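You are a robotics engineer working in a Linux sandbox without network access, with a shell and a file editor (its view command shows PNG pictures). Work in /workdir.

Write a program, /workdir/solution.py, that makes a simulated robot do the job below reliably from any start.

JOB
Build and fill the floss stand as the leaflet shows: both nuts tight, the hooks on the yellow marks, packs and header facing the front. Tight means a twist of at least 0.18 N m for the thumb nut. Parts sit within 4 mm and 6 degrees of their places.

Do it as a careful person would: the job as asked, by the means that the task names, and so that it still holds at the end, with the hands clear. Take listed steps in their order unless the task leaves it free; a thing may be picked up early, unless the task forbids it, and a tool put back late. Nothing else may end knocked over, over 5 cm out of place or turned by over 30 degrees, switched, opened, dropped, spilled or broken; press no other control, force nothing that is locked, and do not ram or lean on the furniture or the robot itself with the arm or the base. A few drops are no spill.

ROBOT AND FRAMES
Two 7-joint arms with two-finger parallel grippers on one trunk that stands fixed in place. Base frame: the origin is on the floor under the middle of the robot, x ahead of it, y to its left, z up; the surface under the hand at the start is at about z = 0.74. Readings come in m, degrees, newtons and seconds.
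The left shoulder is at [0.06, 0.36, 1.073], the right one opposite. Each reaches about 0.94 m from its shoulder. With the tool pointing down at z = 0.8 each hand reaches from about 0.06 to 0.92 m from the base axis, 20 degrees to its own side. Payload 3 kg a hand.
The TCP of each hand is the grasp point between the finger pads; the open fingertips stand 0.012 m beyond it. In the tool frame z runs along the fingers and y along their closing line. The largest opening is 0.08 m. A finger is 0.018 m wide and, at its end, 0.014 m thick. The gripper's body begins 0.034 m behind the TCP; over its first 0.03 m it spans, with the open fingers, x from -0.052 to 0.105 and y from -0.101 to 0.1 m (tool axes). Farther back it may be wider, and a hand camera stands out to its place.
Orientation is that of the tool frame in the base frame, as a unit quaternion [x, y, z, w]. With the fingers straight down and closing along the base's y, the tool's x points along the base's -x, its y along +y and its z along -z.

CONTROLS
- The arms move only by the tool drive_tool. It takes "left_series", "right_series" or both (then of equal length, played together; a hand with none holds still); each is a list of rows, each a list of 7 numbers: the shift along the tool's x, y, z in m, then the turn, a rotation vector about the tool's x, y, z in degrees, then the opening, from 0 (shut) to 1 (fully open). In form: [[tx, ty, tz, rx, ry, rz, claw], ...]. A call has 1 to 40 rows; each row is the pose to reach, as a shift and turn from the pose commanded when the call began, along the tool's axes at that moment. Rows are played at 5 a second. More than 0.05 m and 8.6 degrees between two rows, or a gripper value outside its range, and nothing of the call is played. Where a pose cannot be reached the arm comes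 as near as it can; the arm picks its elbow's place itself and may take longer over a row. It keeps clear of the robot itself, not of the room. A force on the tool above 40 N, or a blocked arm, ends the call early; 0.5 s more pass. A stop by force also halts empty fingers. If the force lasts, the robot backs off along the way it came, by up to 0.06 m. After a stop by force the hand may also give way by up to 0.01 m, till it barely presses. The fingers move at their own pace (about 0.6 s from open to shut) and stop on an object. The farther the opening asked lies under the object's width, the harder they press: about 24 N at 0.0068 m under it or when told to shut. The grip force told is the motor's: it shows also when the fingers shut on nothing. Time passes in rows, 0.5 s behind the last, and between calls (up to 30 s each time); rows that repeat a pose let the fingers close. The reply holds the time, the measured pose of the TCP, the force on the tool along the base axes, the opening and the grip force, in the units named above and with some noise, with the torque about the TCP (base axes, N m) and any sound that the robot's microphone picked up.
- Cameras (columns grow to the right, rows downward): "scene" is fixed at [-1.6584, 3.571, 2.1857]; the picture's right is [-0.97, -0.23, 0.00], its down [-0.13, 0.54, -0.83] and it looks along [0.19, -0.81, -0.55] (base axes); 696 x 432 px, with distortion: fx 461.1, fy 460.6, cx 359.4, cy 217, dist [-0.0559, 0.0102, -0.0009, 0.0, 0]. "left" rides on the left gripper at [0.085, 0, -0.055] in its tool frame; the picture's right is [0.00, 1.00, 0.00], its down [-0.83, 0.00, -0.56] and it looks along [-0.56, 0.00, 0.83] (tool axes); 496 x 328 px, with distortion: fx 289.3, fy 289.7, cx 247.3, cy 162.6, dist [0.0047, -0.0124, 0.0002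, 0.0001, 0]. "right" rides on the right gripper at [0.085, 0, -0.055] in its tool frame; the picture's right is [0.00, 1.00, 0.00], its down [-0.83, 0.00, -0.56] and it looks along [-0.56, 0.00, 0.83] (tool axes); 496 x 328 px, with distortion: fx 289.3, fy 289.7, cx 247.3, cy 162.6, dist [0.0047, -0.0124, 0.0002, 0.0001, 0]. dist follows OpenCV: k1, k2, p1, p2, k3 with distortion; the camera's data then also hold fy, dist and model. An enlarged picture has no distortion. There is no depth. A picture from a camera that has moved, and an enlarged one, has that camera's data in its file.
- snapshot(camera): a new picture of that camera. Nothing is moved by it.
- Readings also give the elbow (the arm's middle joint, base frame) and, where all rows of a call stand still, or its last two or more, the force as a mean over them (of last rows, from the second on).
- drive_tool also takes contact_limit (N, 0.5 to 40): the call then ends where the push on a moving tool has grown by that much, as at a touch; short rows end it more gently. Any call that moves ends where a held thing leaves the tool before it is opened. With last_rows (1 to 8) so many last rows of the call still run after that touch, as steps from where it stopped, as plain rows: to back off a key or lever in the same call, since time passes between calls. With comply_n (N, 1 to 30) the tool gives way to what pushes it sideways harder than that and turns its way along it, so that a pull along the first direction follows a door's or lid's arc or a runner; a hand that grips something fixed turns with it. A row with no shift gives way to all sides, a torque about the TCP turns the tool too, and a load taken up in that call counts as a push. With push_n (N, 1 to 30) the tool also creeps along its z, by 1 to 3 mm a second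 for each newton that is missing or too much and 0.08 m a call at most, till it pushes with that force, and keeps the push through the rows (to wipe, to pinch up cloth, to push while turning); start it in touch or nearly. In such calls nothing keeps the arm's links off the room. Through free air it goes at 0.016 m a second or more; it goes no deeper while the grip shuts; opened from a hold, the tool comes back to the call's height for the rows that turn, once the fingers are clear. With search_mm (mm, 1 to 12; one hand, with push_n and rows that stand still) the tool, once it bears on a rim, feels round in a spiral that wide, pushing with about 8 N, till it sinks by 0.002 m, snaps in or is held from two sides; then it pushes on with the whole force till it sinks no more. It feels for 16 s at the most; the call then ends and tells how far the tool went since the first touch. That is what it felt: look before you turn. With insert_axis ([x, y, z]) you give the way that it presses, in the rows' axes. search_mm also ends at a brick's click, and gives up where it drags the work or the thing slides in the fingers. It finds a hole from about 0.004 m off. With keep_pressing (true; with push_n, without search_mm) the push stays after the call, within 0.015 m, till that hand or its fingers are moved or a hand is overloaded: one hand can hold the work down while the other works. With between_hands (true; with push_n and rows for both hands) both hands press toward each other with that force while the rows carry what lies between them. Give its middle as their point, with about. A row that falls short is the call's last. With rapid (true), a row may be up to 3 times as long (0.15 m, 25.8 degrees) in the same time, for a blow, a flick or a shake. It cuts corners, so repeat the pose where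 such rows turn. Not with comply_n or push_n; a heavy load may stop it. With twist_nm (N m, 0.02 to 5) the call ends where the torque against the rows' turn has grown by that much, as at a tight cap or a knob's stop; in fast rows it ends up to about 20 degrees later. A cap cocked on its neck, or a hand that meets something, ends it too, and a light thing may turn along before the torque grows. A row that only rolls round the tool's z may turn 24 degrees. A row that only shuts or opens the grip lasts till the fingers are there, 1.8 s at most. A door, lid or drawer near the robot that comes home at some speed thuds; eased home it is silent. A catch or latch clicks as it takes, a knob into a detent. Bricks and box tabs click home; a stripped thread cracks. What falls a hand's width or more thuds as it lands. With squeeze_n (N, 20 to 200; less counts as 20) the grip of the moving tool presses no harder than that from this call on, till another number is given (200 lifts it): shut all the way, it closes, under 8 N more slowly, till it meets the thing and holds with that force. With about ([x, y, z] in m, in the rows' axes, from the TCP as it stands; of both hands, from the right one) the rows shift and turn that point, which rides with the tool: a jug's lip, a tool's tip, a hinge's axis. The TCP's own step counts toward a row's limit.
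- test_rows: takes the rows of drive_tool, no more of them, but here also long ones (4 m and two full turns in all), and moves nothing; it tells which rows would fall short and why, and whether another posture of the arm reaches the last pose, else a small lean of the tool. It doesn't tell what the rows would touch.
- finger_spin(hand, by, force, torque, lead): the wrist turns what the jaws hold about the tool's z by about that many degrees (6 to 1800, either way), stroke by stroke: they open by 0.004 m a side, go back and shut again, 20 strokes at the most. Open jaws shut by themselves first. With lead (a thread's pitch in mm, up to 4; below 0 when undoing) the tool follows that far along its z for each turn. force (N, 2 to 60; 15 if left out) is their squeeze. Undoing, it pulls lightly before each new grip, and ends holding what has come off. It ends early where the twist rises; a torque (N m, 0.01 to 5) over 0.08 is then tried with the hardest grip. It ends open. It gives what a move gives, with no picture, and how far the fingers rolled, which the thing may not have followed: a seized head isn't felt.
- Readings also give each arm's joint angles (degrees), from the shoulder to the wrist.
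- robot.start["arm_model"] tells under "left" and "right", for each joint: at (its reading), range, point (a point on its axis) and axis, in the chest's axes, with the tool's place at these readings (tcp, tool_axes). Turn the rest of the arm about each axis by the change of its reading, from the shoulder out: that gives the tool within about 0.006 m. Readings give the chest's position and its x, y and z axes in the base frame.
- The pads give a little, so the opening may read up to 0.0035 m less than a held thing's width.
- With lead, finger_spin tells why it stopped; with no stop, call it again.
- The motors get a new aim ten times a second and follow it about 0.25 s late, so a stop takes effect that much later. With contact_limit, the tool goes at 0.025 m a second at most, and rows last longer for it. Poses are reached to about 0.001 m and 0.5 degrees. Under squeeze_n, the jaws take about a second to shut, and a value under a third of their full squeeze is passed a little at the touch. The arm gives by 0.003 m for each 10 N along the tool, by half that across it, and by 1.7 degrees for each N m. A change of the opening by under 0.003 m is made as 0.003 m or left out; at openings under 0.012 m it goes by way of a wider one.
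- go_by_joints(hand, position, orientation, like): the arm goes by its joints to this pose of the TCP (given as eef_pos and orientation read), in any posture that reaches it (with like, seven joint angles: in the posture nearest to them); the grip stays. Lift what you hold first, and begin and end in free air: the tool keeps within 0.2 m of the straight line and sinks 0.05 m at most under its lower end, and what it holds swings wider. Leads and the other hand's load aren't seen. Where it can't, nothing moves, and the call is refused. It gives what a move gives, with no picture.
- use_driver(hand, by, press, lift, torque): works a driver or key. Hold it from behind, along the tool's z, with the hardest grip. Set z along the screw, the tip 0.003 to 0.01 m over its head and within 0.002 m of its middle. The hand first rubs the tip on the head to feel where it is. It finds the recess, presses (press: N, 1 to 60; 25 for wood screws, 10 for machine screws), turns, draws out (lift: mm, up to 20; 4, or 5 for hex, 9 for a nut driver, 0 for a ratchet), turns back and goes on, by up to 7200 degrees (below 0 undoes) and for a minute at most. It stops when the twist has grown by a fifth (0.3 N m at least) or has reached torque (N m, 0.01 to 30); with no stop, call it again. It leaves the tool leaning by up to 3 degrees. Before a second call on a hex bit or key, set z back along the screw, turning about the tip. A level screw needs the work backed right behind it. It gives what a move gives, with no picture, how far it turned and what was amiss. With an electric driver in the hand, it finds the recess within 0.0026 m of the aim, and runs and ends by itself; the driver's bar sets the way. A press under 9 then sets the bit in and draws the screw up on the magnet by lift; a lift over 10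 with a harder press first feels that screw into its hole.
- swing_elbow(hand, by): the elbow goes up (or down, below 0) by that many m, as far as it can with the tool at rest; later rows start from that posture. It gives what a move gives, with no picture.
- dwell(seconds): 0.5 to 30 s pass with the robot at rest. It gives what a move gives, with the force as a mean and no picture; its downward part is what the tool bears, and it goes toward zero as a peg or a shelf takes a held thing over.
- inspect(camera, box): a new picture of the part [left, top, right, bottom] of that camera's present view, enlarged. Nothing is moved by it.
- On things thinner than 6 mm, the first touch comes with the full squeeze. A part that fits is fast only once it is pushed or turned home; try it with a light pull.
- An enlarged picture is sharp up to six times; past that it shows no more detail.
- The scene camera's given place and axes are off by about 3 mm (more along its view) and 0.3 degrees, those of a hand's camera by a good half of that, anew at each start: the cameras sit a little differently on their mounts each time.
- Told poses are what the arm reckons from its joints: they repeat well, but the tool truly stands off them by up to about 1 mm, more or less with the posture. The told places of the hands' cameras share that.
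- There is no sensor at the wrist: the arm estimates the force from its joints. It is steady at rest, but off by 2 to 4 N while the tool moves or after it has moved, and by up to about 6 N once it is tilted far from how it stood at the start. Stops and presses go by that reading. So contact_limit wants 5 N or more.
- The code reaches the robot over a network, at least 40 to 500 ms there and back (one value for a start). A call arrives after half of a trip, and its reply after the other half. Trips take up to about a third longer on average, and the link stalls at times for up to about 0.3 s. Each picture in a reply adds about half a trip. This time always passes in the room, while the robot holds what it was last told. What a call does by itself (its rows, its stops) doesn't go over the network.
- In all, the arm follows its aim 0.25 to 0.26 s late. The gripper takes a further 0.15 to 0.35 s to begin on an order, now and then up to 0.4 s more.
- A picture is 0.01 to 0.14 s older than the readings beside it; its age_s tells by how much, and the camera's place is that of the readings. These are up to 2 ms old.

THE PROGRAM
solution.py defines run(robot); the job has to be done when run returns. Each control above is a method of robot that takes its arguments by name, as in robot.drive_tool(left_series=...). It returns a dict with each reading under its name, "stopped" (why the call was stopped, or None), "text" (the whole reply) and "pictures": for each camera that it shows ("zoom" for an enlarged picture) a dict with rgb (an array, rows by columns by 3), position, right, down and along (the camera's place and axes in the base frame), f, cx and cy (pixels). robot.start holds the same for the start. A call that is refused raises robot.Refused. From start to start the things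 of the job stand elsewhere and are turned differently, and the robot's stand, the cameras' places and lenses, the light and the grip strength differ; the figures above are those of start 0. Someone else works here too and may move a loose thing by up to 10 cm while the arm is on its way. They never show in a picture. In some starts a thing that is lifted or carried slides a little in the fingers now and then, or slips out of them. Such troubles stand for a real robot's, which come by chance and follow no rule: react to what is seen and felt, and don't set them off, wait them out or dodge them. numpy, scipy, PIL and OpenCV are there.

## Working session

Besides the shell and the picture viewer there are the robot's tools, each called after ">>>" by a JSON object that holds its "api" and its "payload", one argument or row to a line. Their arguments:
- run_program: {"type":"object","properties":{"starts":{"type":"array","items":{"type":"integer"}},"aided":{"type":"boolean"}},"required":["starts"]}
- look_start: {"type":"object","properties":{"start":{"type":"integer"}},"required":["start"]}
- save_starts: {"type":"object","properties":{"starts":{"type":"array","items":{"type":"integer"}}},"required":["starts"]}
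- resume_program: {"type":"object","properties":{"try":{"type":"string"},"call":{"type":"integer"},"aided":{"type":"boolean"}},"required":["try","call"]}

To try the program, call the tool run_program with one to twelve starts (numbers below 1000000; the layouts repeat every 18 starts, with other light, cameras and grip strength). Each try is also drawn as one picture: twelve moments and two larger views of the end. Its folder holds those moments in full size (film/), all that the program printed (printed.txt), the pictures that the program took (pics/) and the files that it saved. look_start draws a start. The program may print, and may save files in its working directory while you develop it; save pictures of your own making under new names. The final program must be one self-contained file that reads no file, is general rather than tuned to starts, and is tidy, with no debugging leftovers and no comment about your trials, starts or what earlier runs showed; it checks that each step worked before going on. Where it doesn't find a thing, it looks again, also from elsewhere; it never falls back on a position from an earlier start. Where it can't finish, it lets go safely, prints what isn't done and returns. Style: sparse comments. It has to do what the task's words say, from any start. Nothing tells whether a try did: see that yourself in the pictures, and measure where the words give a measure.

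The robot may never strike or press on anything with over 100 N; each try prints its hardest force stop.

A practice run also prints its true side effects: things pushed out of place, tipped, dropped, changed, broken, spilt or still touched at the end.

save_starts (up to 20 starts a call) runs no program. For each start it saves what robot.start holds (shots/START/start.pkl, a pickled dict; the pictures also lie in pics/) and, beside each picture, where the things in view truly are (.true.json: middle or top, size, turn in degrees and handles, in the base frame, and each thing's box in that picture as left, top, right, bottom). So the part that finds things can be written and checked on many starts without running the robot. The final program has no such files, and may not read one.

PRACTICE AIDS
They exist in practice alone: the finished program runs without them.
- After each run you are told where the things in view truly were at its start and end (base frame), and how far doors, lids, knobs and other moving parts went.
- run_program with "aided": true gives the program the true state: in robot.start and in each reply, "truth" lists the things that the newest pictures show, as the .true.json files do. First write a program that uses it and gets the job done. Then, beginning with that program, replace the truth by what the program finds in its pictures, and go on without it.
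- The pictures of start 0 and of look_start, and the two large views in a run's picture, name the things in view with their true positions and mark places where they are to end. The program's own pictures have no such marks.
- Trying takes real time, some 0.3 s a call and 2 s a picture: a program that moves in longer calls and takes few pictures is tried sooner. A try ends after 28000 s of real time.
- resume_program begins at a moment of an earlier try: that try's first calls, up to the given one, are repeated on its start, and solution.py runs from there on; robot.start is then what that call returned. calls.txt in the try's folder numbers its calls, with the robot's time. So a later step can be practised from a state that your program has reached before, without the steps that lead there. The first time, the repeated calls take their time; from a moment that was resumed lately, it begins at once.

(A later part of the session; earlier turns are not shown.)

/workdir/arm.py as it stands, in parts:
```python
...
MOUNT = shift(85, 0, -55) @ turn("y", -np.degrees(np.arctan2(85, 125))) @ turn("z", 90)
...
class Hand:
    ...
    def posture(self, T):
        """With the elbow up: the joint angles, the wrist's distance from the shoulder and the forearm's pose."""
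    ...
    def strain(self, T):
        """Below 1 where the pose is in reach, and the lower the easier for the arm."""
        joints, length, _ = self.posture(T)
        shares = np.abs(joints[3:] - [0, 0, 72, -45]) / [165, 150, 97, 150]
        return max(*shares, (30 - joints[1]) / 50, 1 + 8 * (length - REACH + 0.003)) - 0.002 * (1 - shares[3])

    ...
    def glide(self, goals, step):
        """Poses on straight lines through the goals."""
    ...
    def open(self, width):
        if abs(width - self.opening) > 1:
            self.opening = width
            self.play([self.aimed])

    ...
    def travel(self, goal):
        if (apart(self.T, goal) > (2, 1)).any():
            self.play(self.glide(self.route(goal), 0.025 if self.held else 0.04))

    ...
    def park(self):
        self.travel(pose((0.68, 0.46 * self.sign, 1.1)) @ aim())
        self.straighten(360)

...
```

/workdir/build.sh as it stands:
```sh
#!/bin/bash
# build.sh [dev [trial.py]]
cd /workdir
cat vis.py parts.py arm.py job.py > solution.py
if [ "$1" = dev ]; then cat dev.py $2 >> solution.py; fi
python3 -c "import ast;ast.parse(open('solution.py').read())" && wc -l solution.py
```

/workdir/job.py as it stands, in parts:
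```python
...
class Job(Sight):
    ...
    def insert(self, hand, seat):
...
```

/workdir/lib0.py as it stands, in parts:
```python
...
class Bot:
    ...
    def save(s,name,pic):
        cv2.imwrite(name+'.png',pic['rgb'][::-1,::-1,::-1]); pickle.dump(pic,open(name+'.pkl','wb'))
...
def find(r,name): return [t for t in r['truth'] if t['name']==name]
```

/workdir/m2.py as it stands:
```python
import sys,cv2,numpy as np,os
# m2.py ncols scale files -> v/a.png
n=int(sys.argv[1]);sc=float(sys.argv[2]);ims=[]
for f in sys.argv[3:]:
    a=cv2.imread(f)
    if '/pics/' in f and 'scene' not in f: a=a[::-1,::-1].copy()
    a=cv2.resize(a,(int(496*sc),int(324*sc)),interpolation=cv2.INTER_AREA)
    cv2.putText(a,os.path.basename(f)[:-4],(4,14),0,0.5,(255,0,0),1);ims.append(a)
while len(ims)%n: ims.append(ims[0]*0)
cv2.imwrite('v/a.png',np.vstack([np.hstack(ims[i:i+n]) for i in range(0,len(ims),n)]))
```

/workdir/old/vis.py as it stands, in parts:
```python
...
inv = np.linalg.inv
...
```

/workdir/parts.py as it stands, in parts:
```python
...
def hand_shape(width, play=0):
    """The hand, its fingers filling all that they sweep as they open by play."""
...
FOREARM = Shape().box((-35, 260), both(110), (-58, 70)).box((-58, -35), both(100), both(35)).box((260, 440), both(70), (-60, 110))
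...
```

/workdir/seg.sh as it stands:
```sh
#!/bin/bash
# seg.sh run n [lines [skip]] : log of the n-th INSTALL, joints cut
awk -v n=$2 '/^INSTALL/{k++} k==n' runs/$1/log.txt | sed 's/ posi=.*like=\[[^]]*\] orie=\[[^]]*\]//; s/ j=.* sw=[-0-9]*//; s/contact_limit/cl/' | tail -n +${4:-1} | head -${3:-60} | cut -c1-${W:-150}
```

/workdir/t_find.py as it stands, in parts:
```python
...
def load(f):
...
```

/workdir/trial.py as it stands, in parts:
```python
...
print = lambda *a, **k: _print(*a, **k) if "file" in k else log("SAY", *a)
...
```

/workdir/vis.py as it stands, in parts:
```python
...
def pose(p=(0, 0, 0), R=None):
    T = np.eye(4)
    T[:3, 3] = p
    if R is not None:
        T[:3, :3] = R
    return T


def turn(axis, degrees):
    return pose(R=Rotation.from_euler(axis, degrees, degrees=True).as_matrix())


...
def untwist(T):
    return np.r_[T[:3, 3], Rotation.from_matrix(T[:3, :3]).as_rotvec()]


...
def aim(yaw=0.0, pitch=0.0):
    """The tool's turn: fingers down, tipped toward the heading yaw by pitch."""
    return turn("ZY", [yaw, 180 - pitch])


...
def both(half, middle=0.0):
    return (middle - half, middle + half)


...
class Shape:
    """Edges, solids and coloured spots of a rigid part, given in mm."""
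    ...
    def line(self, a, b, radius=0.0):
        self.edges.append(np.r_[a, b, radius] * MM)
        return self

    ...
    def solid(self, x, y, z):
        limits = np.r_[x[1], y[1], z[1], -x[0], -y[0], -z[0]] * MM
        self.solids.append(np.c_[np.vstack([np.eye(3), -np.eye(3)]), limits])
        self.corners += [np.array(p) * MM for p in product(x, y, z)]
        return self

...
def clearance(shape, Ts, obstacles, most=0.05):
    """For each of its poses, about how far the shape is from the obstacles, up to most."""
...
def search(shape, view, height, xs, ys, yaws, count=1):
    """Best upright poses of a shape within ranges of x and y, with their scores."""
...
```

```bash
cd /workdir && ./seg.sh 028_start77 8 75 22 | grep -v "fit.* ? "
```

```text
#313 dr r10 cont=15 634.2 -81.0 957.6 F=1 -1 -1 w=17.1 
#314 dr r12  611.2 -176.3 1047.0 F=1 -1 -0 w=17.1 
#316 dr r6  518.9 -2.9 1047.3 F=0 -2 0 w=17.1 
   rank7 green pack 2s [0.57 at 601 -68 748 up 1.0 -0.0 -0.0] [0.57 at 601 -68 748 up 1.0 0.0 0.0] [0.57 at 601 -68 748 up 1.0 0.0 0.0]
#318 dr r5  508.9 -38.2 916.7 F=2 -0 2 w=17.1 
#320 dr r5  576.0 -161.7 916.4 F=-1 1 0 w=17.1 
   rank8 green pack 2s [0.58 at 602 -68 748 up 1.0 0.0 -0.0] [0.57 at 602 -68 748 up 1.0 0.0 -0.0] [0.57 at 602 -68 748 up 1.0 0.0 -0.0]
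SEEK green pack from 637 -51 852 ranks 7-8 at 602 -68 748 up 1.0 0.0 -0.0 err -0 -1 1 tilt 90
PLAN green pack none
#322 dr r11  680.7 -459.0 1099.8 F=1 -1 0 w=17.1 
DRAG left tilt 0 by -45 0
#323 dr l1  680.0 460.0 1100.0 F=1 0 -0 w=8.7 
#324 dr l18  611.5 -74.8 810.0 F=0 2 -0 w=8.7 
#325 dr l18 cont=5 610.9 -76.1 767.6 F=1 2 0 w=8.7 STOP row 18 (left hand): touch
#326 dr l4 push=7 inse=[0.0040119317971594485, -0.0039879322051525135, 0.9999840002719956] 566.2 -76.0 767.3 F=3 -1 8 w=8.7 
#327 dr l6  565.0 -76.0 806.7 F=1 0 -0 w=8.7 
#328 dr l17  683.4 460.1 1095.3 F=0 0 0 w=8.7 
#329 dr r9  556.6 -195.0 1047.5 F=0 -1 0 w=17.1 
#331 dr r6  458.8 -21.7 1048.4 F=2 -2 2 w=17.1 
   rank9 green pack 2s [0.58 at 563 -69 749 up 1.0 -0.0 0.0] [0.58 at 563 -69 748 up 1.0 -0.0 -0.0] [0.58 at 563 -69 748 up 1.0 -0.0 0.0]
#333 dr l2  681.8 459.9 1096.7 F=0 0 1 w=8.7 
#334 dr r5  469.0 -41.8 917.6 F=1 -1 1 w=17.1 
#336 dr r5  539.7 -162.8 916.0 F=2 -1 1 w=17.1 
   rank10 green pack 2s [0.55 at 563 -68 748 up 1.0 0.0 0.0] [0.55 at 563 -68 748 up 1.0 0.0 0.0] [0.55 at 563 -68 748 up 1.0 0.0 0.0]
SEEK green pack from 557 -68 748 ranks 9-10 at 563 -68 748 up 1.0 0.0 0.0 err -1 -0 1 tilt 90
PLAN green pack right cost 6.7 at [ -0.   -25.1  115.28] z [ 0.    0.34 -0.94] t=1 relay None 1s
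#338 dr l2  681.8 460.1 1098.0 F=1 1 0 w=8.7 
#339 dr r24  462.5 -12.9 754.5 F=2 0 1 w=17.1 
#340 dr r1  478.3 -22.4 754.5 F=0 2 1 w=17.1 
#341 dr r7 cont=10 505.6 -39.0 754.6 F=-0 1 -0 w=17.1 
#342 dr r1  505.7 -39.0 754.7 F=-0 1 0 w=0.3 
#343 dr r7 cont=30 506.0 -38.9 785.1 F=2 0 1 w=0.3 
#344 dr l2  680.9 460.3 1099.1 F=1 0 -0 w=8.7 
#345 dr r24  604.6 14.1 914.5 F=-1 -1 -1 w=0.3 
#346 dr r8  663.5 48.3 912.5 F=0 -0 0 w=0.3 
#347 dr l18  750.4 421.7 1035.6 F=2 0 1 w=8.7 
#348 go l0  750.2 421.0 1035.4 F=2 -1 2 w=8.7 
   fit92 HOOK q=0.65 d=-0.1 -0.1 0.4 r=-0.0 -0.0 0.0 at=763.8 74.5 908.4
#350 dr l13  550.0 193.5 1076.0 F=-1 3 0 w=8.7 
   fit94 HOOK q=0.72 d=-0.4 -0.4 -0.1 r=0.0 -0.0 -0.0 at=763.5 74.2 907.9
   fit95 green_pack q=0.71 d=0.7 0.4 -1.6 r=2.3 -0.0 0.4 at=677.6 77.9 797.4
#352 dr r1  662.2 48.7 913.8 F=-0 -1 -0 w=0.3 
#353 dr r1  662.6 49.1 912.9 F=-0 -2 -0 w=0.3 
#354 dr r1  662.5 49.1 912.9 F=-0 -2 -1 w=0.3 
#355 dr r1  665.3 49.1 913.1 F=-0 -2 -2 w=0.3 
#356 dr r1  667.8 49.3 913.1 F=0 -2 -1 w=0.3 
#357 dr r1  670.1 49.3 913.3 F=1 -2 0 w=0.3 
#358 dr r15 cont=5 678.8 50.8 913.3 F=0 -0 0 w=0.3 STOP row 5 (right hand): touch
#359 dr r4  663.7 49.9 913.4 F=3 -0 1 w=0.3 
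SAY Trying again: the green pack did not go in
PLAN green pack right cost 0.0 at [ -0.49 -25.47 116.95] z [ 0.    0.3  -0.95] t=1 relay None 0s
#360 dr l8  681.6 458.3 1099.9 F=0 1 -0 w=8.7 
#361 dr l18  751.4 421.6 1034.0 F=1 -0 1 w=8.7 
#362 go l0  751.4 421.3 1033.8 F=1 0 1 w=8.7 
   fit97 HOOK q=0.61 d=0.0 0.0 -0.0 r=0.0 -0.0 -0.0 at=763.9 74.6 908.0
#364 dr l13  550.6 192.2 1077.3 F=-0 2 -0 w=8.7 
   fit99 HOOK q=0.59 d=-0.1 -0.1 0.0 r=0.0 -0.0 -0.0 at=763.8 74.5 908.0
   fit100 green_pack q=0.75 d=-0.7 -0.1 0.4 r=0.1 0.1 -0.0 at=677.2 75.2 797.7
#366 dr r1  663.4 48.9 913.5 F=2 -1 -1 w=0.3 
#367 dr r1  663.3 48.8 913.1 F=2 -0 -0 w=0.3 
#368 dr r1  663.2 50.2 912.8 F=2 -1 -0 w=0.3 
#369 dr r1  666.3 49.9 913.0 F=1 -2 -0 w=0.3 
#370 dr r1  668.9 48.7 912.9 F=0 -1 0 w=0.3 
#371 dr r1  670.6 49.8 913.9 F=-0 -1 0 w=0.3 
#372 dr r15 cont=5 679.1 49.7 911.9 F=-2 -1 0 w=0.3 STOP row 5 (right hand): touch
#373 dr r4  663.8 49.4 912.5 F=2 0 -0 w=0.3 
SAY Trying again: the green pack did not go in
PLAN green pack right cost 0.0 at [  0.2  -25.34 116.5 ] z [ 0.    0.3  -0.95] t=1 relay None 0s
#374 dr l8  679.5 460.9 1100.2 F=0 0 0 w=8.7 
#375 dr l18  750.6 422.1 1036.2 F=1 0 1 w=8.7 
#376 go l0  750.5 422.5 1035.8 F=1 -1 2 w=8.7 
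```

```bash
cd /workdir && grep -n -B6 "fell short" runs/028_start74/log.txt | grep -v "rank\|SEEK" | cut -c1-190 | head -50
```

```text
344-PLAN green pack right cost 2.7 at [  0. -19. 113.] z [ 0.    0.26 -0.97] t=1 relay None 0s
345-#281 dr r24  443.1 -230.8 824.0 F=-0 -6 -1 w=16.8 j=53 33 -4 142 -85 87 78 sw=2 
346-#282 dr r6  435.5 -213.4 773.0 F=-2 -6 -0 w=16.8 j=59 47 -5 144 -103 95 103 sw=9 
347-   NOTE right hand out of reach, approached as far as the arm can: row 6 (row 6: the arm would meet the robot's body; short by 0.027 m and 0.0 degrees)
348:SAY Trying again: the right hand was held up (it fell short)
--
357-PLAN green pack right cost 3.0 at [  0. -19. 113.] z [ 0.    0.26 -0.97] t=1 relay None 0s
358-#292 dr r24  435.4 -211.6 753.3 F=-2 -5 0 w=16.8 j=52 49 1 139 -100 96 98 sw=2 
359-#293 dr r1  434.5 -212.9 749.9 F=-1 -5 1 w=16.8 j=53 50 0 140 -102 97 101 sw=4 
360-   NOTE right hand out of reach, approached as far as the arm can: row 1 (row 1: the arm would meet the robot's body; short by 0.004 m and 3.0 degrees)
361:SAY Trying again: the right hand was held up (it fell short)
--
483-PLAN blue pack left cost 1.9 at [  0.  19. 113.] z [ 0.   -0.14 -0.99] t=1 relay None 0s
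484-#392 dr r10  680.2 -459.7 1100.1 F=0 1 -1 w=16.8 j=-2 13 -8 97 2 70 -10 sw=2 
485-#393 dr l24  451.1 39.2 838.8 F=2 2 -5 w=16.8 j=48 36 15 130 -97 94 69 sw=8 
486-#394 dr l7  404.0 -48.1 784.3 F=4 3 -6 w=16.8 j=55 44 13 132 -125 95 81 sw=5 
487-   NOTE left hand out of reach, approached as far as the arm can: row 6 (row 6: the arm would meet the robot's body; short by 0.03 m and 0.0 degrees)
488:SAY Trying again: the left hand was held up (it fell short)
--
500-PLAN blue pack left cost 3.1 at [  0.  19. 113.] z [ 0.   -0.14 -0.99] t=1 relay None 0s
501-#407 dr r10  679.7 -460.1 1100.3 F=0 0 0 w=16.8 j=-3 13 -6 97 2 70 -10 sw=2 
502-#408 dr l24  476.9 30.6 834.3 F=4 2 -4 w=16.8 j=49 38 12 125 -97 92 68 sw=7 
503-#409 dr l6  433.2 -66.5 772.1 F=2 2 -5 w=16.8 j=57 47 9 126 -125 91 80 sw=2 
504-   NOTE left hand out of reach, approached as far as the arm can: row 6 (row 6: the arm would meet the robot's body; short by 0.029 m and 0.0 degrees)
505:SAY Trying again: the left hand was held up (it fell short)
--
518-PLAN blue pack left cost 2.8 at [  0.  19. 113.] z [ 0.   -0.14 -0.99] t=1 relay None 0s
519-#423 dr r10  679.3 -460.0 1100.2 F=0 0 0 w=16.8 j=7 14 -18 97 4 70 -12 sw=5 
520-#424 go r0  679.1 -460.3 1099.9 F=-1 1 -1 w=16.8 j=-8 13 -1 97 0 70 -9 sw=0 
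521-#425 dr l24  462.4 56.5 849.0 F=2 2 -5 w=16.8 j=49 34 11 128 -91 91 66 sw=7 
522-#426 dr l8  406.7 -49.2 784.3 F=2 3 -6 w=16.8 j=59 44 9 131 -123 92 82 sw=2 
523-   NOTE left hand out of reach, approached as far as the arm can: row 7 (row 7: the arm would meet the robot's body; short by 0.029 m and 0.0 degrees)
524:SAY Trying again: the left hand was held up (it fell short)
--
542-PLAN blue pack left cost 2.8 at [  0.  19. 113.] z [ 0.   -0.14 -0.99] t=1 relay None 0s
543-#447 dr r12  679.3 -459.2 1100.5 F=-0 1 -0 w=16.8 j=17 14 -29 97 8 70 -14 sw=8 
544-#448 go r0  679.1 -459.0 1100.9 F=-0 -0 -2 w=16.8 j=-9 13 -0 97 0 70 -9 sw=0 
545-#449 dr l24  461.7 56.5 849.1 F=2 2 -5 w=16.8 j=50 34 11 128 -90 91 67 sw=6 
546-#450 dr l8  405.7 -46.7 784.8 F=2 2 -6 w=16.8 j=60 44 8 131 -122 92 82 sw=2 
547-   NOTE left hand out of reach, approached as far as the arm can: row 7 (row 7: the arm would meet the robot's body; short by 0.031 m and 0.0 degrees)
548:SAY Trying again: the left hand was held up (it fell short)
```

```bash
cd /workdir && ls runs/028_start74 | grep -v "fit\|rank\|seek" ; ls runs/028_start74/film | head -20; cat body.py | head -30; cat trial0.py; grep -h "robot's body\|other arm\|itself" runs/*/log.txt | sed 's/[0-9.]*//g' | sort | uniq -c
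```

```text
calls.txt
film
film.png
log.txt
pics
printed.txt
solution.py
00_0s.png
01_51s.png
02_85s.png
03_141s.png
04_205s.png
05_345s.png
06_517s.png
07_785s.png
08_951s.png
09_1211s.png
10_1422s.png
11_1758s.png
def run(robot):
    b=Bot(robot)
    out={}
    def z(h,box,name):
        r=robot.inspect(camera=h,box=box); out[name]={k:v for k,v in r.items() if k!='text'}
    b.move('left',[0.555,0.28,1.135],ori(0,0),hold=1)
    b.move('right',[0.555,-0.28,1.135],ori(0,0),hold=1)
    for h in ('left','right'):
        z(h,[0,0,496,328],h+'_over')
        z(h,[70,225,190,328],h+'_f0');z(h,[310,225,430,328],h+'_f1')
    b.move('left',[0.5,0.4,1.135],ori(0,0))
    b.move('right',[0.52,-0.03,1.12],ori(0,-5),hold=1)
    z('right',[0,0,496,328],'mid')
    b.move('right',[0.72,-0.05,1.12],ori(10,22),hold=1)
    z('right',[0,0,496,328],'leaf')
    L=find(out['leaf'],'leaflet')
    if L:
        c=np.array(L[0]['centre']); Rl=rz(L[0]['yaw']+90)
        r=zoom_at(b,'right',c+Rl@[0,0.05,-0.04],0.28,'leafz')
    out['start']=robot.start['truth']
    pickle.dump(out,open('data.pkl','wb'))
ATTEMPTS = 7
class Gone(Exception): pass
@wrap(Sight, "seek")
def _(f, self, part, seat):
    try: return f(self, part, seat)
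    except Trouble: raise Gone()
def trial(robot):
    job = Job(robot); job.survey(); steps = job.steps()
    for k, (part, seat) in enumerate(steps):
        if k in SKIP or seat.frame.root() is not job.base or k == 2 and any(p.root() is not job.base for p in job.posts): continue
        try: job.install(part, seat)
        except (Trouble, Gone) as e:
            print("GIVEN UP"); job.finish()
            if any(h.held for h in job.hands): return
    job.finish()
print = lambda *a, **k: _print(*a, **k) if "file" in k else log("SAY", *a)
      1       left hand out of reach, approached as far as the arm can: row  (row : the arm would meet the other arm; short by  m and  degrees)
      4    NOTE left hand out of reach, approached as far as the arm can: row  (row : the arm would meet the robot's body; short by  m and  degrees)
      2    NOTE right hand out of reach, approached as far as the arm can: row  (row : the arm would meet the other arm; short by  m and  degrees)
      2    NOTE right hand out of reach, approached as far as the arm can: row  (row : the arm would meet the robot's body; short by  m and  degrees)
      1 # dr r cont=  -  F=- -  w= j=       sw= STOP row  (right hand): the force on the tool changed by as much as was asked (hand on the other arm); the commanded pose now lies on the row's line, as far along as the tool got
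```

```bash
cd /workdir && python3 -c "
from PIL import Image
im=Image.open('runs/028_start74/film/09_1211s.png'); print(im.size)
im=Image.open('start0/pics/000_scene.png'); print(im.size); im.crop((60,40,400,330)).resize((1020,870),Image.LANCZOS).save('v/a.png')"
```

```text
(640, 400)
(696, 432)
```

View /workdir/v/a.png

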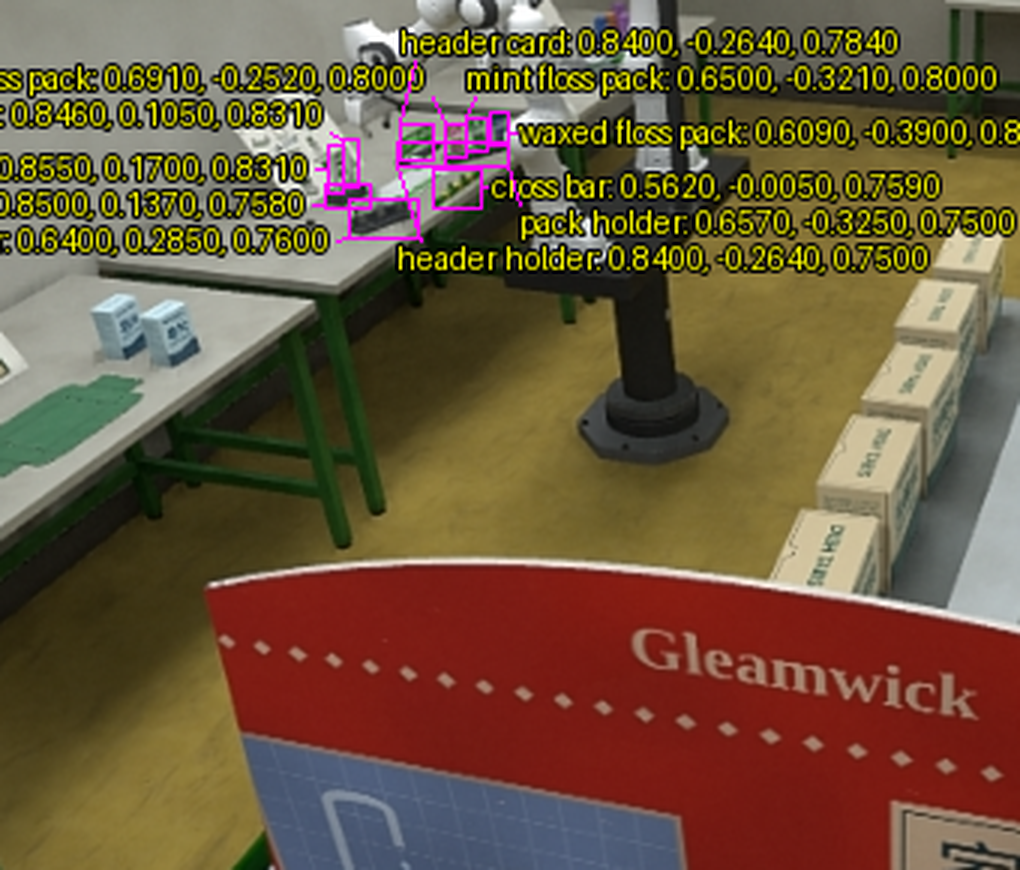

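```bash
cd /workdir && cat > trial.py <<'EOF'
def trial(robot):
    job = Job(robot); rng = np.random.default_rng(1); out = []
    for hand in job.hands:
        hand.open(17); hand.travel(pose((0.5, 0.2 * hand.sign, 0.9)) @ aim(0, 50))
        n = 0
        while n < 260:
            T = pose((rng.uniform(.38, .56), rng.uniform(-.6, .6), rng.uniform(.74, .80))) @ aim(rng.uniform(-80, 80), rng.uniform(65, 92)) @ turn("z", rng.choice([-90, 90]))
            w = hand.posture(T)[2][:3, 3]
            if hand.strain(T) > 1 or w[0] > 0.32: continue
            n += 1
            d = untwist(inv(hand.aimed) @ T)
            rows = [np.r_[(e := untwist(inv(hand.aimed) @ P))[:3], np.degrees(e[3:]), .2].tolist() for P in hand.glide([T], 0.06)][-40:]
            try: r = robot.r.test_rows(**{hand.side + "_series": rows}); out.append((hand.side, T, len(rows), r["text"]))
            except robot.Refused as e: out.append((hand.side, T, len(rows), "REFUSED " + str(e)))
        hand.park()
    pickle.dump(out, open("guard.pkl", "wb"))
EOF
./build.sh dev trial.py
```

```text
1720 solution.py
```

>>> {"api": "run_program", "payload": {
  "starts": [1],
  "aided": true
}}

```text
start 1: the program ran to its end; ended at 1 s after 1 calls; force stops 0; side effects: none; picture: runs/029_start1/film.png
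truly, at the start (base frame, m): stand post middle [0.833, 0.29, 0.831], turned -78.0 degrees; stand post middle [0.847, 0.225, 0.831], turned -78.0 degrees; cross bar middle [0.582, -0.051, 0.759], turned -88.0 degrees; display hook middle [0.648, 0.394, 0.78], turned -88.0 degrees; display hook middle [0.65, 0.332, 0.78], turned -88.0 degrees; display hook middle [0.653, 0.27, 0.78], turned -88.0 degrees; mint floss pack middle [0.724, -0.321, 0.8], turned -87.0 degrees; waxed floss pack middle [0.729, -0.401, 0.8], turned -87.0 degrees; berry floss pack middle [0.72, -0.241, 0.8], turned -87.0 degrees; header card middle [0.867, -0.192, 0.784], turned -83.0 degrees; thumb nut middle [0.938, 0.316, 0.748], turned -64.0 degrees; thumb nut middle [0.823, 0.41, 0.748], turned -91.0 degrees; hook holder middle [0.677, 0.333, 0.76], turned -88.0 degrees; pack holder middle [0.732, -0.321, 0.75], turned -87.0 degrees; post block middle [0.84, 0.257, 0.758], turned -78.0 degrees; stand base middle [0.725, 0.0, 0.764], turned -90.0 degrees
truly, at the end (base frame, m): stand post middle [0.833, 0.29, 0.831], turned -78.0 degrees; stand post middle [0.847, 0.225, 0.831], turned -78.0 degrees; cross bar middle [0.582, -0.051, 0.759], turned -88.0 degrees; display hook middle [0.648, 0.394, 0.78], turned -88.0 degrees; display hook middle [0.65, 0.332, 0.78], turned -88.0 degrees; display hook middle [0.653, 0.27, 0.78], turned -88.0 degrees; mint floss pack middle [0.724, -0.321, 0.8], turned -87.0 degrees; waxed floss pack middle [0.729, -0.401, 0.8], turned -87.0 degrees; berry floss pack middle [0.72, -0.241, 0.8], turned -87.0 degrees; header card middle [0.867, -0.192, 0.784], turned -83.0 degrees; thumb nut middle [0.938, 0.316, 0.748], turned -64.0 degrees; thumb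 nut middle [0.823, 0.41, 0.748], turned -91.0 degrees; hook holder middle [0.677, 0.333, 0.76], turned -88.0 degrees; pack holder middle [0.732, -0.321, 0.75], turned -87.0 degrees; post block middle [0.84, 0.257, 0.758], turned -78.0 degrees; stand base middle [0.725, 0.0, 0.764], turned -90.0 degrees
CRASH Trouble('the left hand has no free way') trial:hand.open(17); hand.travel(pose((0.5, 0.2 * hand.sign, 0.
```

```bash
cd /workdir && sed -i 's/pose((0.5, 0.2 \* hand.sign, 0.9)) @ aim(0, 50)/pose((0.58, 0.3 * hand.sign, 0.98)) @ aim(0, 20)/' trial.py && ./build.sh dev trial.py
```

```text
1720 solution.py
```

>>> {"api": "run_program", "payload": {
  "starts": [1],
  "aided": true
}}

```text
start 1: the program ran to its end; ended at 80 s after 526 calls; force stops 0; side effects: none; picture: runs/030_start1/film.png
truly, at the start (base frame, m): stand post middle [0.833, 0.29, 0.831], turned -78.0 degrees; stand post middle [0.847, 0.225, 0.831], turned -78.0 degrees; cross bar middle [0.582, -0.051, 0.759], turned -88.0 degrees; display hook middle [0.648, 0.394, 0.78], turned -88.0 degrees; display hook middle [0.65, 0.332, 0.78], turned -88.0 degrees; display hook middle [0.653, 0.27, 0.78], turned -88.0 degrees; mint floss pack middle [0.724, -0.321, 0.8], turned -87.0 degrees; waxed floss pack middle [0.729, -0.401, 0.8], turned -87.0 degrees; berry floss pack middle [0.72, -0.241, 0.8], turned -87.0 degrees; header card middle [0.867, -0.192, 0.784], turned -83.0 degrees; thumb nut middle [0.938, 0.316, 0.748], turned -64.0 degrees; thumb nut middle [0.823, 0.41, 0.748], turned -91.0 degrees; hook holder middle [0.677, 0.333, 0.76], turned -88.0 degrees; pack holder middle [0.732, -0.321, 0.75], turned -87.0 degrees; post block middle [0.84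, 0.257, 0.758], turned -78.0 degrees; stand base middle [0.725, 0.0, 0.764], turned -90.0 degrees
truly, at the end (base frame, m): stand post middle [0.833, 0.29, 0.831], turned -78.0 degrees; stand post middle [0.847, 0.225, 0.831], turned -78.0 degrees; cross bar middle [0.582, -0.051, 0.759], turned -88.0 degrees; display hook middle [0.648, 0.394, 0.78], turned -88.0 degrees; display hook middle [0.65, 0.332, 0.78], turned -88.0 degrees; display hook middle [0.653, 0.27, 0.78], turned -88.0 degrees; mint floss pack middle [0.724, -0.321, 0.8], turned -87.0 degrees; waxed floss pack middle [0.729, -0.401, 0.8], turned -87.0 degrees; berry floss pack middle [0.72, -0.241, 0.8], turned -87.0 degrees; header card middle [0.867, -0.192, 0.784], turned -83.0 degrees; thumb nut middle [0.938, 0.316, 0.748], turned -64.0 degrees; thumb nut middle [0.823, 0.41, 0.748], turned -91.0 degrees; hook holder middle [0.677, 0.333, 0.76], turned -88.0 degrees; pack holder middle [0.732, -0.321, 0.75], turned -87.0 degrees; post block middle [0.84, 0.257, 0.758], turned -78.0 degrees
```

```bash
cd /workdir && cat vis.py parts.py arm.py job.py > v/lib.py && cat > v/guard.py <<'EOF'
import pickle, re, collections, sys
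sys.path.insert(0, '/workdir/v')
from lib import *
import matplotlib; matplotlib.use('Agg'); import matplotlib.pyplot as plt
out = pickle.load(open('/workdir/runs/030_start1/guard.pkl','rb'))
print(collections.Counter(re.sub(r'[-0-9.]+','#',t)[:150] for *_, t in out).most_common(8))
class R: pass
def mk(side):
    h = Hand.__new__(Hand); h.side=side; h.sign=1 if side=='left' else -1; h.shoulder=np.array([.06,.36*h.sign,1.073]); return h
fig, ax = plt.subplots(1,2,figsize=(13,6))
for side,T,n,t in out:
    h=mk(side); w=h.posture(T)[2][:3,3]; hub=T[:3,3]-.207*T[:3,2]
    c='r' if 'body' in t else 'g' if 'short' not in t else 'b'
    ax[0].plot(w[0],w[2],c+'.'); ax[1].plot(w[0],w[1]*h.sign,c+'.')
plt.savefig('/workdir/v/a.png',dpi=70)
EOF
python3 v/guard.py
```

```text
Traceback (most recent call last):
  File "/workdir/v/guard.py", line 4, in <module>
    import matplotlib; matplotlib.use('Agg'); import matplotlib.pyplot as plt
    ^^^^^^^^^^^^^^^^^
ModuleNotFoundError: No module named 'matplotlib'
```

```bash
cd /workdir && cat > v/guard.py <<'EOF'
import pickle, re, collections, sys
sys.path.insert(0, '/workdir/v')
from lib import *
out = pickle.load(open('/workdir/runs/030_start1/guard.pkl','rb'))
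for k in collections.Counter(re.sub(r'[-0-9.]+','#',t)[:170] for *_, t in out).most_common(6): print(k)
def mk(side):
    h = Hand.__new__(Hand); h.side=side; h.sign=1 if side=='left' else -1; h.shoulder=np.array([.06,.36*h.sign,1.073]); return h
im=np.full((500,1000,3),255,np.uint8)
for side,T,n,t in out:
    h=mk(side); w=h.posture(T)[2][:3,3]
    c=(0,0,255) if 'body' in t else (0,160,0) if 'short' not in t else (255,0,0)
    cv2.circle(im,(int((w[0]-.1)*2000),int((1.0-w[2])*1400)),3,c,-1); cv2.circle(im,(500+int((w[0]-.1)*2000),int((.8-w[1]*h.sign)*400)),3,c,-1)
cv2.imwrite('/workdir/v/a.png',im)
EOF
python3 v/guard.py
```

```text
('every row is in reach', 232)
('left hand would fall short: row #, #, #, #, #, #, #, #, # (row #: joint #, # at its end (# is at the shoulder); short by # m and # degrees; another posture of the arm rea', 15)
('left hand would fall short: row #, #, #, #, #, #, #, # (row #: joint #, # at its end (# is at the shoulder); short by # m and # degrees; another posture of the arm reache', 11)
('left hand would fall short: row #, #, #, #, #, #, #, #, #, # (row #: joint #, # at its end (# is at the shoulder); short by # m and # degrees; another posture of the arm ', 10)
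('left hand would fall short: row #, #, #, #, #, #, #, #, #, #, #, #, #, # (row #: joint #, # at its end (# is at the shoulder); short by # m and # degrees; another posture', 10)
('right hand would fall short: row #, #, #, #, #, #, #, #, #, #, #, # (row #: joint #, # at its end (# is at the shoulder); short by # m and # degrees; another posture of t', 10)
```

View /workdir/v/a.png

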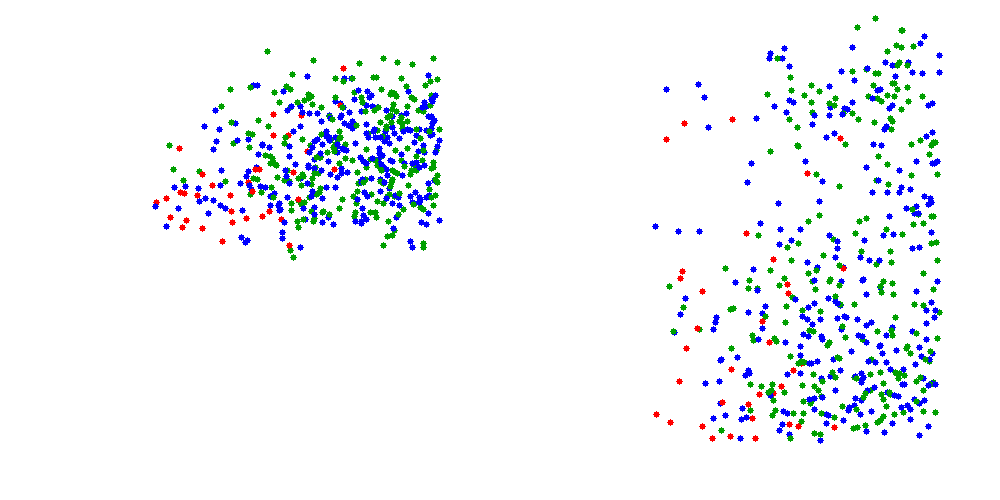

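```bash
cd /workdir && cat >> v/guard.py <<'EOF'
bad=[(s,T) for s,T,n,t in out if 'body' in t and re.search(r'row (\d+, )*%d \('%n,t)]; good=[(s,T) for s,T,n,t in out if 'short' not in t]
print(len(bad),len(good)); print([t[t.find('('):][:120] for s,T,n,t in out if 'body' in t][:3])
def gap(box,items):
    return np.array([min(clearance(hand_shape(17),[T],[(box,np.eye(4))],.2)[0],clearance(FOREARM,[mk(s).posture(T)[2]],[(box,np.eye(4))],.2)[0]) for s,T in items])*1000
for X,Z in product((160,200,240,280),(700,740,780)):
    box=Shape().solid((-200,X),both(520),(600,Z)).line((X,-520,Z),(X,520,Z))
    b,g=gap(box,bad),gap(box,good)
    print(X,Z,'bad',np.sort(b)[[0,len(b)//2,-6,-3,-1]].round(),'good',np.sort(g)[[0,2,5,10,30]].round())
EOF
python3 v/guard.py | tail -14
```

```text
36 232
["(row 28: the arm would meet the robot's body; short by 0.003 m and 74.0 degrees; another posture of the arm reaches the ", "(row 29: the arm would meet the robot's body; short by 0.004 m and 95.0 degrees; another posture of the arm reaches the ", "(row 28: the arm would meet the robot's body; short by 0.003 m and 81.0 degrees; another posture of the arm reaches the "]
160 700 bad [ -7.  40.  64.  73. 101.] good [ 4. 10. 13. 22. 32.]
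160 740 bad [-40.  11.  41.  47.  71.] good [-11.  -9.  -6.  -3.  13.]
160 780 bad [-50. -12.  12.  23.  43.] good [-47. -37. -29. -21.  -4.]
200 700 bad [-7. 33. 48. 56. 68.] good [-8.  2.  4.  8. 22.]
200 740 bad [-47.   3.  24.  33.  62.] good [-36. -30. -27. -17.  -6.]
200 780 bad [-80. -31.   0.   6.  31.] good [-52. -49. -46. -44. -28.]
240 700 bad [-7. 18. 36. 39. 54.] good [-12.  -9.   0.   4.  13.]
240 740 bad [-47.  -7.  14.  21.  47.] good [-48. -39. -36. -32. -18.]
240 780 bad [-87. -41. -16.  -8.  22.] good [-76. -70. -67. -55. -45.]
280 700 bad [-20.   3.  12.  28.  35.] good [-19. -18. -12.  -7.   2.]
280 740 bad [-47. -20.  -3.   2.  13.] good [-51. -43. -38. -36. -27.]
280 780 bad [-87. -48. -27. -20.  10.] good [-88. -78. -73. -70. -54.]
```

```bash
cd /workdir && cat >> v/guard.py <<'EOF'
print('---')
for s,T,n,t in out:
    m=re.search(r"body; short by ([0-9.]+) m and ([0-9.]+)",t)
    if m and float(m[2])<15:
        h=mk(s); j,_,F=h.posture(T); hub=T[:3,3]-.207*T[:3,2]
        print(s[0],m[1],m[2],'wrist',(F[:3,3]*1000).round(),'hub',(hub*1000).round(),'j7 %.0f'%j[6], 'cam', ((T@MOUNT)[:3,3]*1000).round())
print('good, lowest')
rows=[]
for s,T in good:
    h=mk(s); F=h.posture(T)[2]; hub=T[:3,3]-.207*T[:3,2]
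    rows.append(np.r_[F[:3,3],hub]*1000)
rows=np.array(rows); print(rows[np.argsort(rows[:,3]+rows[:,5])[:12]].round())
EOF
python3 v/guard.py | sed -n '/^---/,$p'
```

```text
---
l 0.01 8.0 wrist [183. 451. 858.] hub [179. 427. 773.] j7 -107 cam [335. 351. 763.]
l 0.009 3.0 wrist [ 216. -124.  849.] hub [ 213. -155.  767.] j7 71 cam [347. -44. 752.]
l 0.009 7.0 wrist [216. 500. 841.] hub [221. 484. 755.] j7 -102 cam [385. 426. 758.]
l 0.003 2.0 wrist [201.  72. 837.] hub [200.  81. 749.] j7 96 cam [294. 227. 754.]
l 0.004 3.0 wrist [254. 367. 892.] hub [225. 369. 809.] j7 -100 cam [304. 221. 763.]
l 0.01 6.0 wrist [244.  67. 903.] hub [209.  71. 822.] j7 -93 cam [319. -50. 762.]
l 0.025 4.0 wrist [ 215. -291.  860.] hub [ 197. -359.  808.] j7 38 cam [ 347. -283.  766.]
l 0.008 5.0 wrist [190. 105. 863.] hub [190. 116. 776.] j7 98 cam [329. 221. 778.]
l 0.031 6.0 wrist [ 245. -261.  825.] hub [ 224. -312.  756.] j7 52 cam [ 395. -282.  749.]
l 0.028 7.0 wrist [ 178. -235.  856.] hub [ 185. -286.  784.] j7 55 cam [ 325. -181.  785.]
l 0.008 6.0 wrist [270. 453. 925.] hub [242. 462. 842.] j7 82 cam [407. 435. 794.]
r 0.013 3.0 wrist [241. 167. 843.] hub [223. 198. 763.] j7 68 cam [393. 163. 748.]
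r 0.012 8.0 wrist [ 223. -215.  844.] hub [ 221. -236.  759.] j7 105 cam [ 366. -332.  756.]
r 0.008 5.0 wrist [244. -88. 921.] hub [216. -90. 837.] j7 -92 cam [335.  29. 791.]
r 0.008 6.0 wrist [ 272. -130.  951.] hub [ 241. -127.  869.] j7 -94 cam [367. -19. 816.]
r 0.006 2.0 wrist [231.   5. 845.] hub [223.   7. 758.] j7 87 cam [396.  17. 747.]
r 0.014 7.0 wrist [ 191. -120.  837.] hub [ 189. -137.  751.] j7 102 cam [ 332. -237.  750.]
r 0.009 2.0 wrist [228. 296. 879.] hub [263. 346. 815.] j7 48 cam [292. 178. 779.]
r 0.035 7.0 wrist [201. 267. 875.] hub [214. 325. 810.] j7 48 cam [328. 195. 794.]
r 0.011 7.0 wrist [ 192. -491.  862.] hub [ 187. -473.  776.] j7 -102 cam [ 353. -424.  760.]
r 0.003 1.0 wrist [193.  72. 843.] hub [194.  90. 757.] j7 79 cam [339.  -7. 756.]
r 0.034 7.0 wrist [185. 257. 844.] hub [183. 314. 778.] j7 51 cam [316. 204. 752.]
r 0.024 6.0 wrist [211. 206. 828.] hub [219. 250. 752.] j7 60 cam [360. 148. 757.]
r 0.009 6.0 wrist [ 237. -151.  918.] hub [ 201. -146.  838.] j7 -86 cam [ 359. -104.  777.]
r 0.013 5.0 wrist [235.  55. 849.] hub [228.  68. 762.] j7 81 cam [400.  41. 758.]
r 0.01 4.0 wrist [199.  20. 860.] hub [192.  30. 773.] j7 84 cam [351. -41. 763.]
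good, lowest
[[ 192.  -32.  871.  189.  -29.  783.]
 [ 245.  607.  821.  241.  594.  734.]
 [ 187.  -29.  879.  183.  -42.  792.]
 [ 213.  129.  870.  193.  138.  785.]
 [ 185.   83.  896.  176.   86.  809.]
 [ 200.   23.  878.  201.   36.  790.]
 [ 227.   50.  873.  205.   61.  788.]
 [ 225. -227.  861.  206. -269.  787.]
 [ 249.  108.  837.  243.  131.  753.]
 [ 249.  436.  842.  240.  420.  756.]
 [ 246.  573.  849.  235.  561.  763.]
 [ 252. -233.  843.  234. -272.  767.]]
```

```bash
cd /workdir && cat >> v/guard.py <<'EOF'
print('===')
bad=[(s,T) for s,T,n,t in out if (m:=re.search(r"body; short by ([0-9.]+) m and ([0-9.]+)",t)) and float(m[2])<15]
for X,Z,C in product((180,200,220),(730,745,760),(150,)):
    box=Shape().solid((-200,X),both(520),(600,Z)).line((X,-520,Z),(X,520,Z))
    for y in both(360): box.box((-60,C),both(90,y),(Z,920))
    b,g=gap(box,bad),gap(box,good)
    print(X,Z,C,'bad>0',np.sort(b[b>0]).round(),'good<0',(g<0).sum())
EOF
python3 v/guard.py | sed -n '/^===/,$p'
```

```text
===
180 730 150 bad>0 [ 8. 24. 29. 45. 71.] good<0 26
180 745 150 bad>0 [ 8. 19. 24. 34. 62.] good<0 38
180 760 150 bad>0 [ 7.  8. 15. 22. 51.] good<0 55
200 730 150 bad>0 [ 8. 21. 24. 38. 68.] good<0 45
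200 745 150 bad>0 [ 8. 11. 20. 27. 57.] good<0 59
200 760 150 bad>0 [ 8. 10. 15. 47.] good<0 85
220 730 150 bad>0 [ 8. 15. 24. 34. 60.] good<0 54
220 745 150 bad>0 [ 5.  8. 14. 23. 53.] good<0 76
220 760 150 bad>0 [ 2.  8. 12. 42.] good<0 112
```

```bash
cd /workdir && ./seg.sh 028_start77 10 400 | grep "rank\|SEEK\|PLAN\|DRAG\|SAY\|CONF" | cut -c1-200; python3 m2.py 3 0.36 runs/028_start77/rank16_0.jpg runs/028_start77/rank18_0.jpg runs/028_start77/rank20_0.jpg runs/028_start72/rank14_0.jpg runs/028_start74/rank29_0.jpg runs/028_start74/rank31_0.jpg
```

```text
PLAN header right cost 4.9 at [  0. -50.  76.] z [ 0.    0.26 -0.97] t=2.5 relay None 0s
SAY Trying again: the header slipped out of the fingers
   rank15 header 3s [0.78 at 819 -185 746 up -1.0 0.0 -0.1] [0.78 at 819 -185 746 up -1.0 -0.0 0.1] [0.78 at 819 -185 745 up -1.0 0.0 -0.1]
   rank16 header 1s [0.76 at 819 -184 746 up -1.0 -0.0 -0.1] [0.76 at 819 -184 746 up -1.0 0.0 0.1] [0.76 at 819 -184 746 up -1.0 0.0 0.1]
SEEK header from 835 -190 862 ranks 15-16 at 819 -184 747 up -1.0 -0.0 -0.1 err -1 -0 1 tilt 84
PLAN header none
DRAG right tilt 20 by 0 -195
   rank17 header 3s [0.88 at 819 -354 742 up -1.0 -0.0 -0.0] [0.88 at 819 -354 742 up -1.0 0.0 0.0] [0.88 at 819 -354 742 up -1.0 -0.0 -0.0]
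   rank18 header 2s [0.86 at 820 -354 742 up -1.0 0.0 -0.0] [0.86 at 820 -354 742 up -1.0 -0.0 0.0] [0.86 at 820 -354 742 up -1.0 0.0 -0.0]
SEEK header from 819 -379 747 ranks 17-18 at 820 -354 742 up -1.0 0.0 -0.0 err -0 -0 1 tilt 90
PLAN header none
DRAG right tilt 0 by -82 -246
   rank19 header 3s [0.91 at 738 -600 741 up -1.0 -0.0 0.0] [0.91 at 738 -600 741 up -1.0 0.0 -0.0] [0.91 at 737 -600 742 up -1.0 0.0 -0.0]
   rank20 header 2s [0.82 at 738 -600 742 up -1.0 0.0 0.0] [0.82 at 738 -600 742 up -1.0 0.0 0.0] [0.78 at 737 -600 742 up -1.0 -0.0 0.0]
SEEK header from 738 -600 742 ranks 19-20 at 738 -600 742 up -1.0 0.0 0.0 err -1 0 1 tilt 90
PLAN header none
DRAG right tilt 0 by -188 50
   rank21 header 3s [0.86 at 550 -550 741 up -1.0 0.0 0.0] [0.86 at 550 -550 741 up -1.0 -0.0 -0.0] [0.86 at 550 -550 741 up -1.0 -0.0 -0.0]
   rank22 header 2s [0.80 at 551 -550 742 up -1.0 -0.0 0.0] [0.80 at 551 -550 742 up -1.0 0.0 -0.0] [0.80 at 551 -550 742 up -1.0 -0.0 0.0]
SEEK header from 550 -549 742 ranks 21-22 at 551 -550 742 up -1.0 -0.0 0.0 err 0 0 1 tilt 90
PLAN header right cost 5.0 at [ 0.   84.08 83.82] z [-0.   -0.17 -0.98] t=2.5 relay (array([ 0.  , 89.88, 41.39]), array([-0.  , -0.98, -0.17])) 3s
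CONFIRM header True
```

View /workdir/v/a.png

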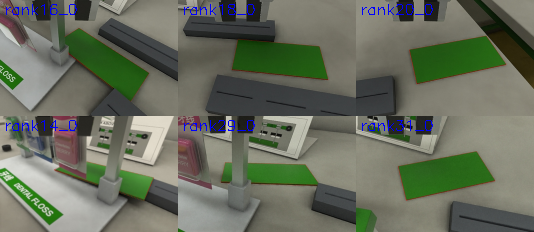

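```bash
cd /workdir && grep -h "HEADER" runs/026_start4[579]/log.txt | head -12; ls runs/026_start45/film
```

```text
   fit124 HEADER_HOLDER q=0.91 d=1.1 -0.9 -0.0 r=0.0 -0.0 -0.1 at=868.6 -308.5 740.0
   fit125 HEADER q=0.61 d=0.9 0.6 -0.8 r=0.0 -0.1 0.0 at=869.5 -308.0 743.2
   fit126 HEADER q=0.81 d=-0.1 0.5 0.1 r=0.0 0.1 0.0 at=869.3 -307.5 743.3
   fit131 HEADER q=0.74 d=-0.9 2.0 2.1 r=-0.1 -0.0 -0.3 at=763.3 4.6 939.5
   fit133 HEADER q=0.98 d=-0.1 0.6 -0.4 r=-0.1 1.6 -0.3 at=762.4 2.2 911.1
   fit136 HEADER_HOLDER q=0.91 d=1.3 -0.1 -0.0 r=-0.0 -0.0 0.1 at=856.4 -340.5 740.0
   fit137 HEADER q=0.67 d=1.2 0.6 -0.3 r=0.2 0.1 -0.9 at=857.6 -339.9 743.7
   fit138 HEADER q=0.76 d=1.5 -2.0 -0.0 r=0.2 0.2 0.7 at=858.6 -341.5 743.8
   fit143 HEADER q=0.75 d=-1.8 0.3 0.1 r=0.5 0.0 -0.1 at=760.4 0.1 938.2
   fit145 HEADER q=0.97 d=0.5 0.7 0.6 r=-0.1 -2.8 0.0 at=766.0 0.4 912.2
   fit129 HEADER_HOLDER q=1.00 d=0.8 0.2 -0.0 r=-0.0 -0.0 -0.0 at=786.0 -288.7 740.0
   fit130 HEADER q=0.71 d=0.4 -0.1 -0.2 r=-0.0 -0.1 -0.1 at=786.4 -288.8 743.8
00_0s.png
01_22s.png
02_53s.png
03_78s.png
04_104s.png
05_130s.png
06_175s.png
07_280s.png
08_430s.png
09_637s.png
10_831s.png
11_995s.png
```

```bash
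cd /workdir && python3 m2.py 3 0.7 runs/026_start45/fit125_0.jpg runs/026_start45/fit133_0.jpg runs/026_start47/fit137_0.jpg runs/026_start47/fit145_0.jpg runs/026_start49/fit130_0.jpg runs/026_start45/fit131_0.jpg
```

```text
(no output)
```

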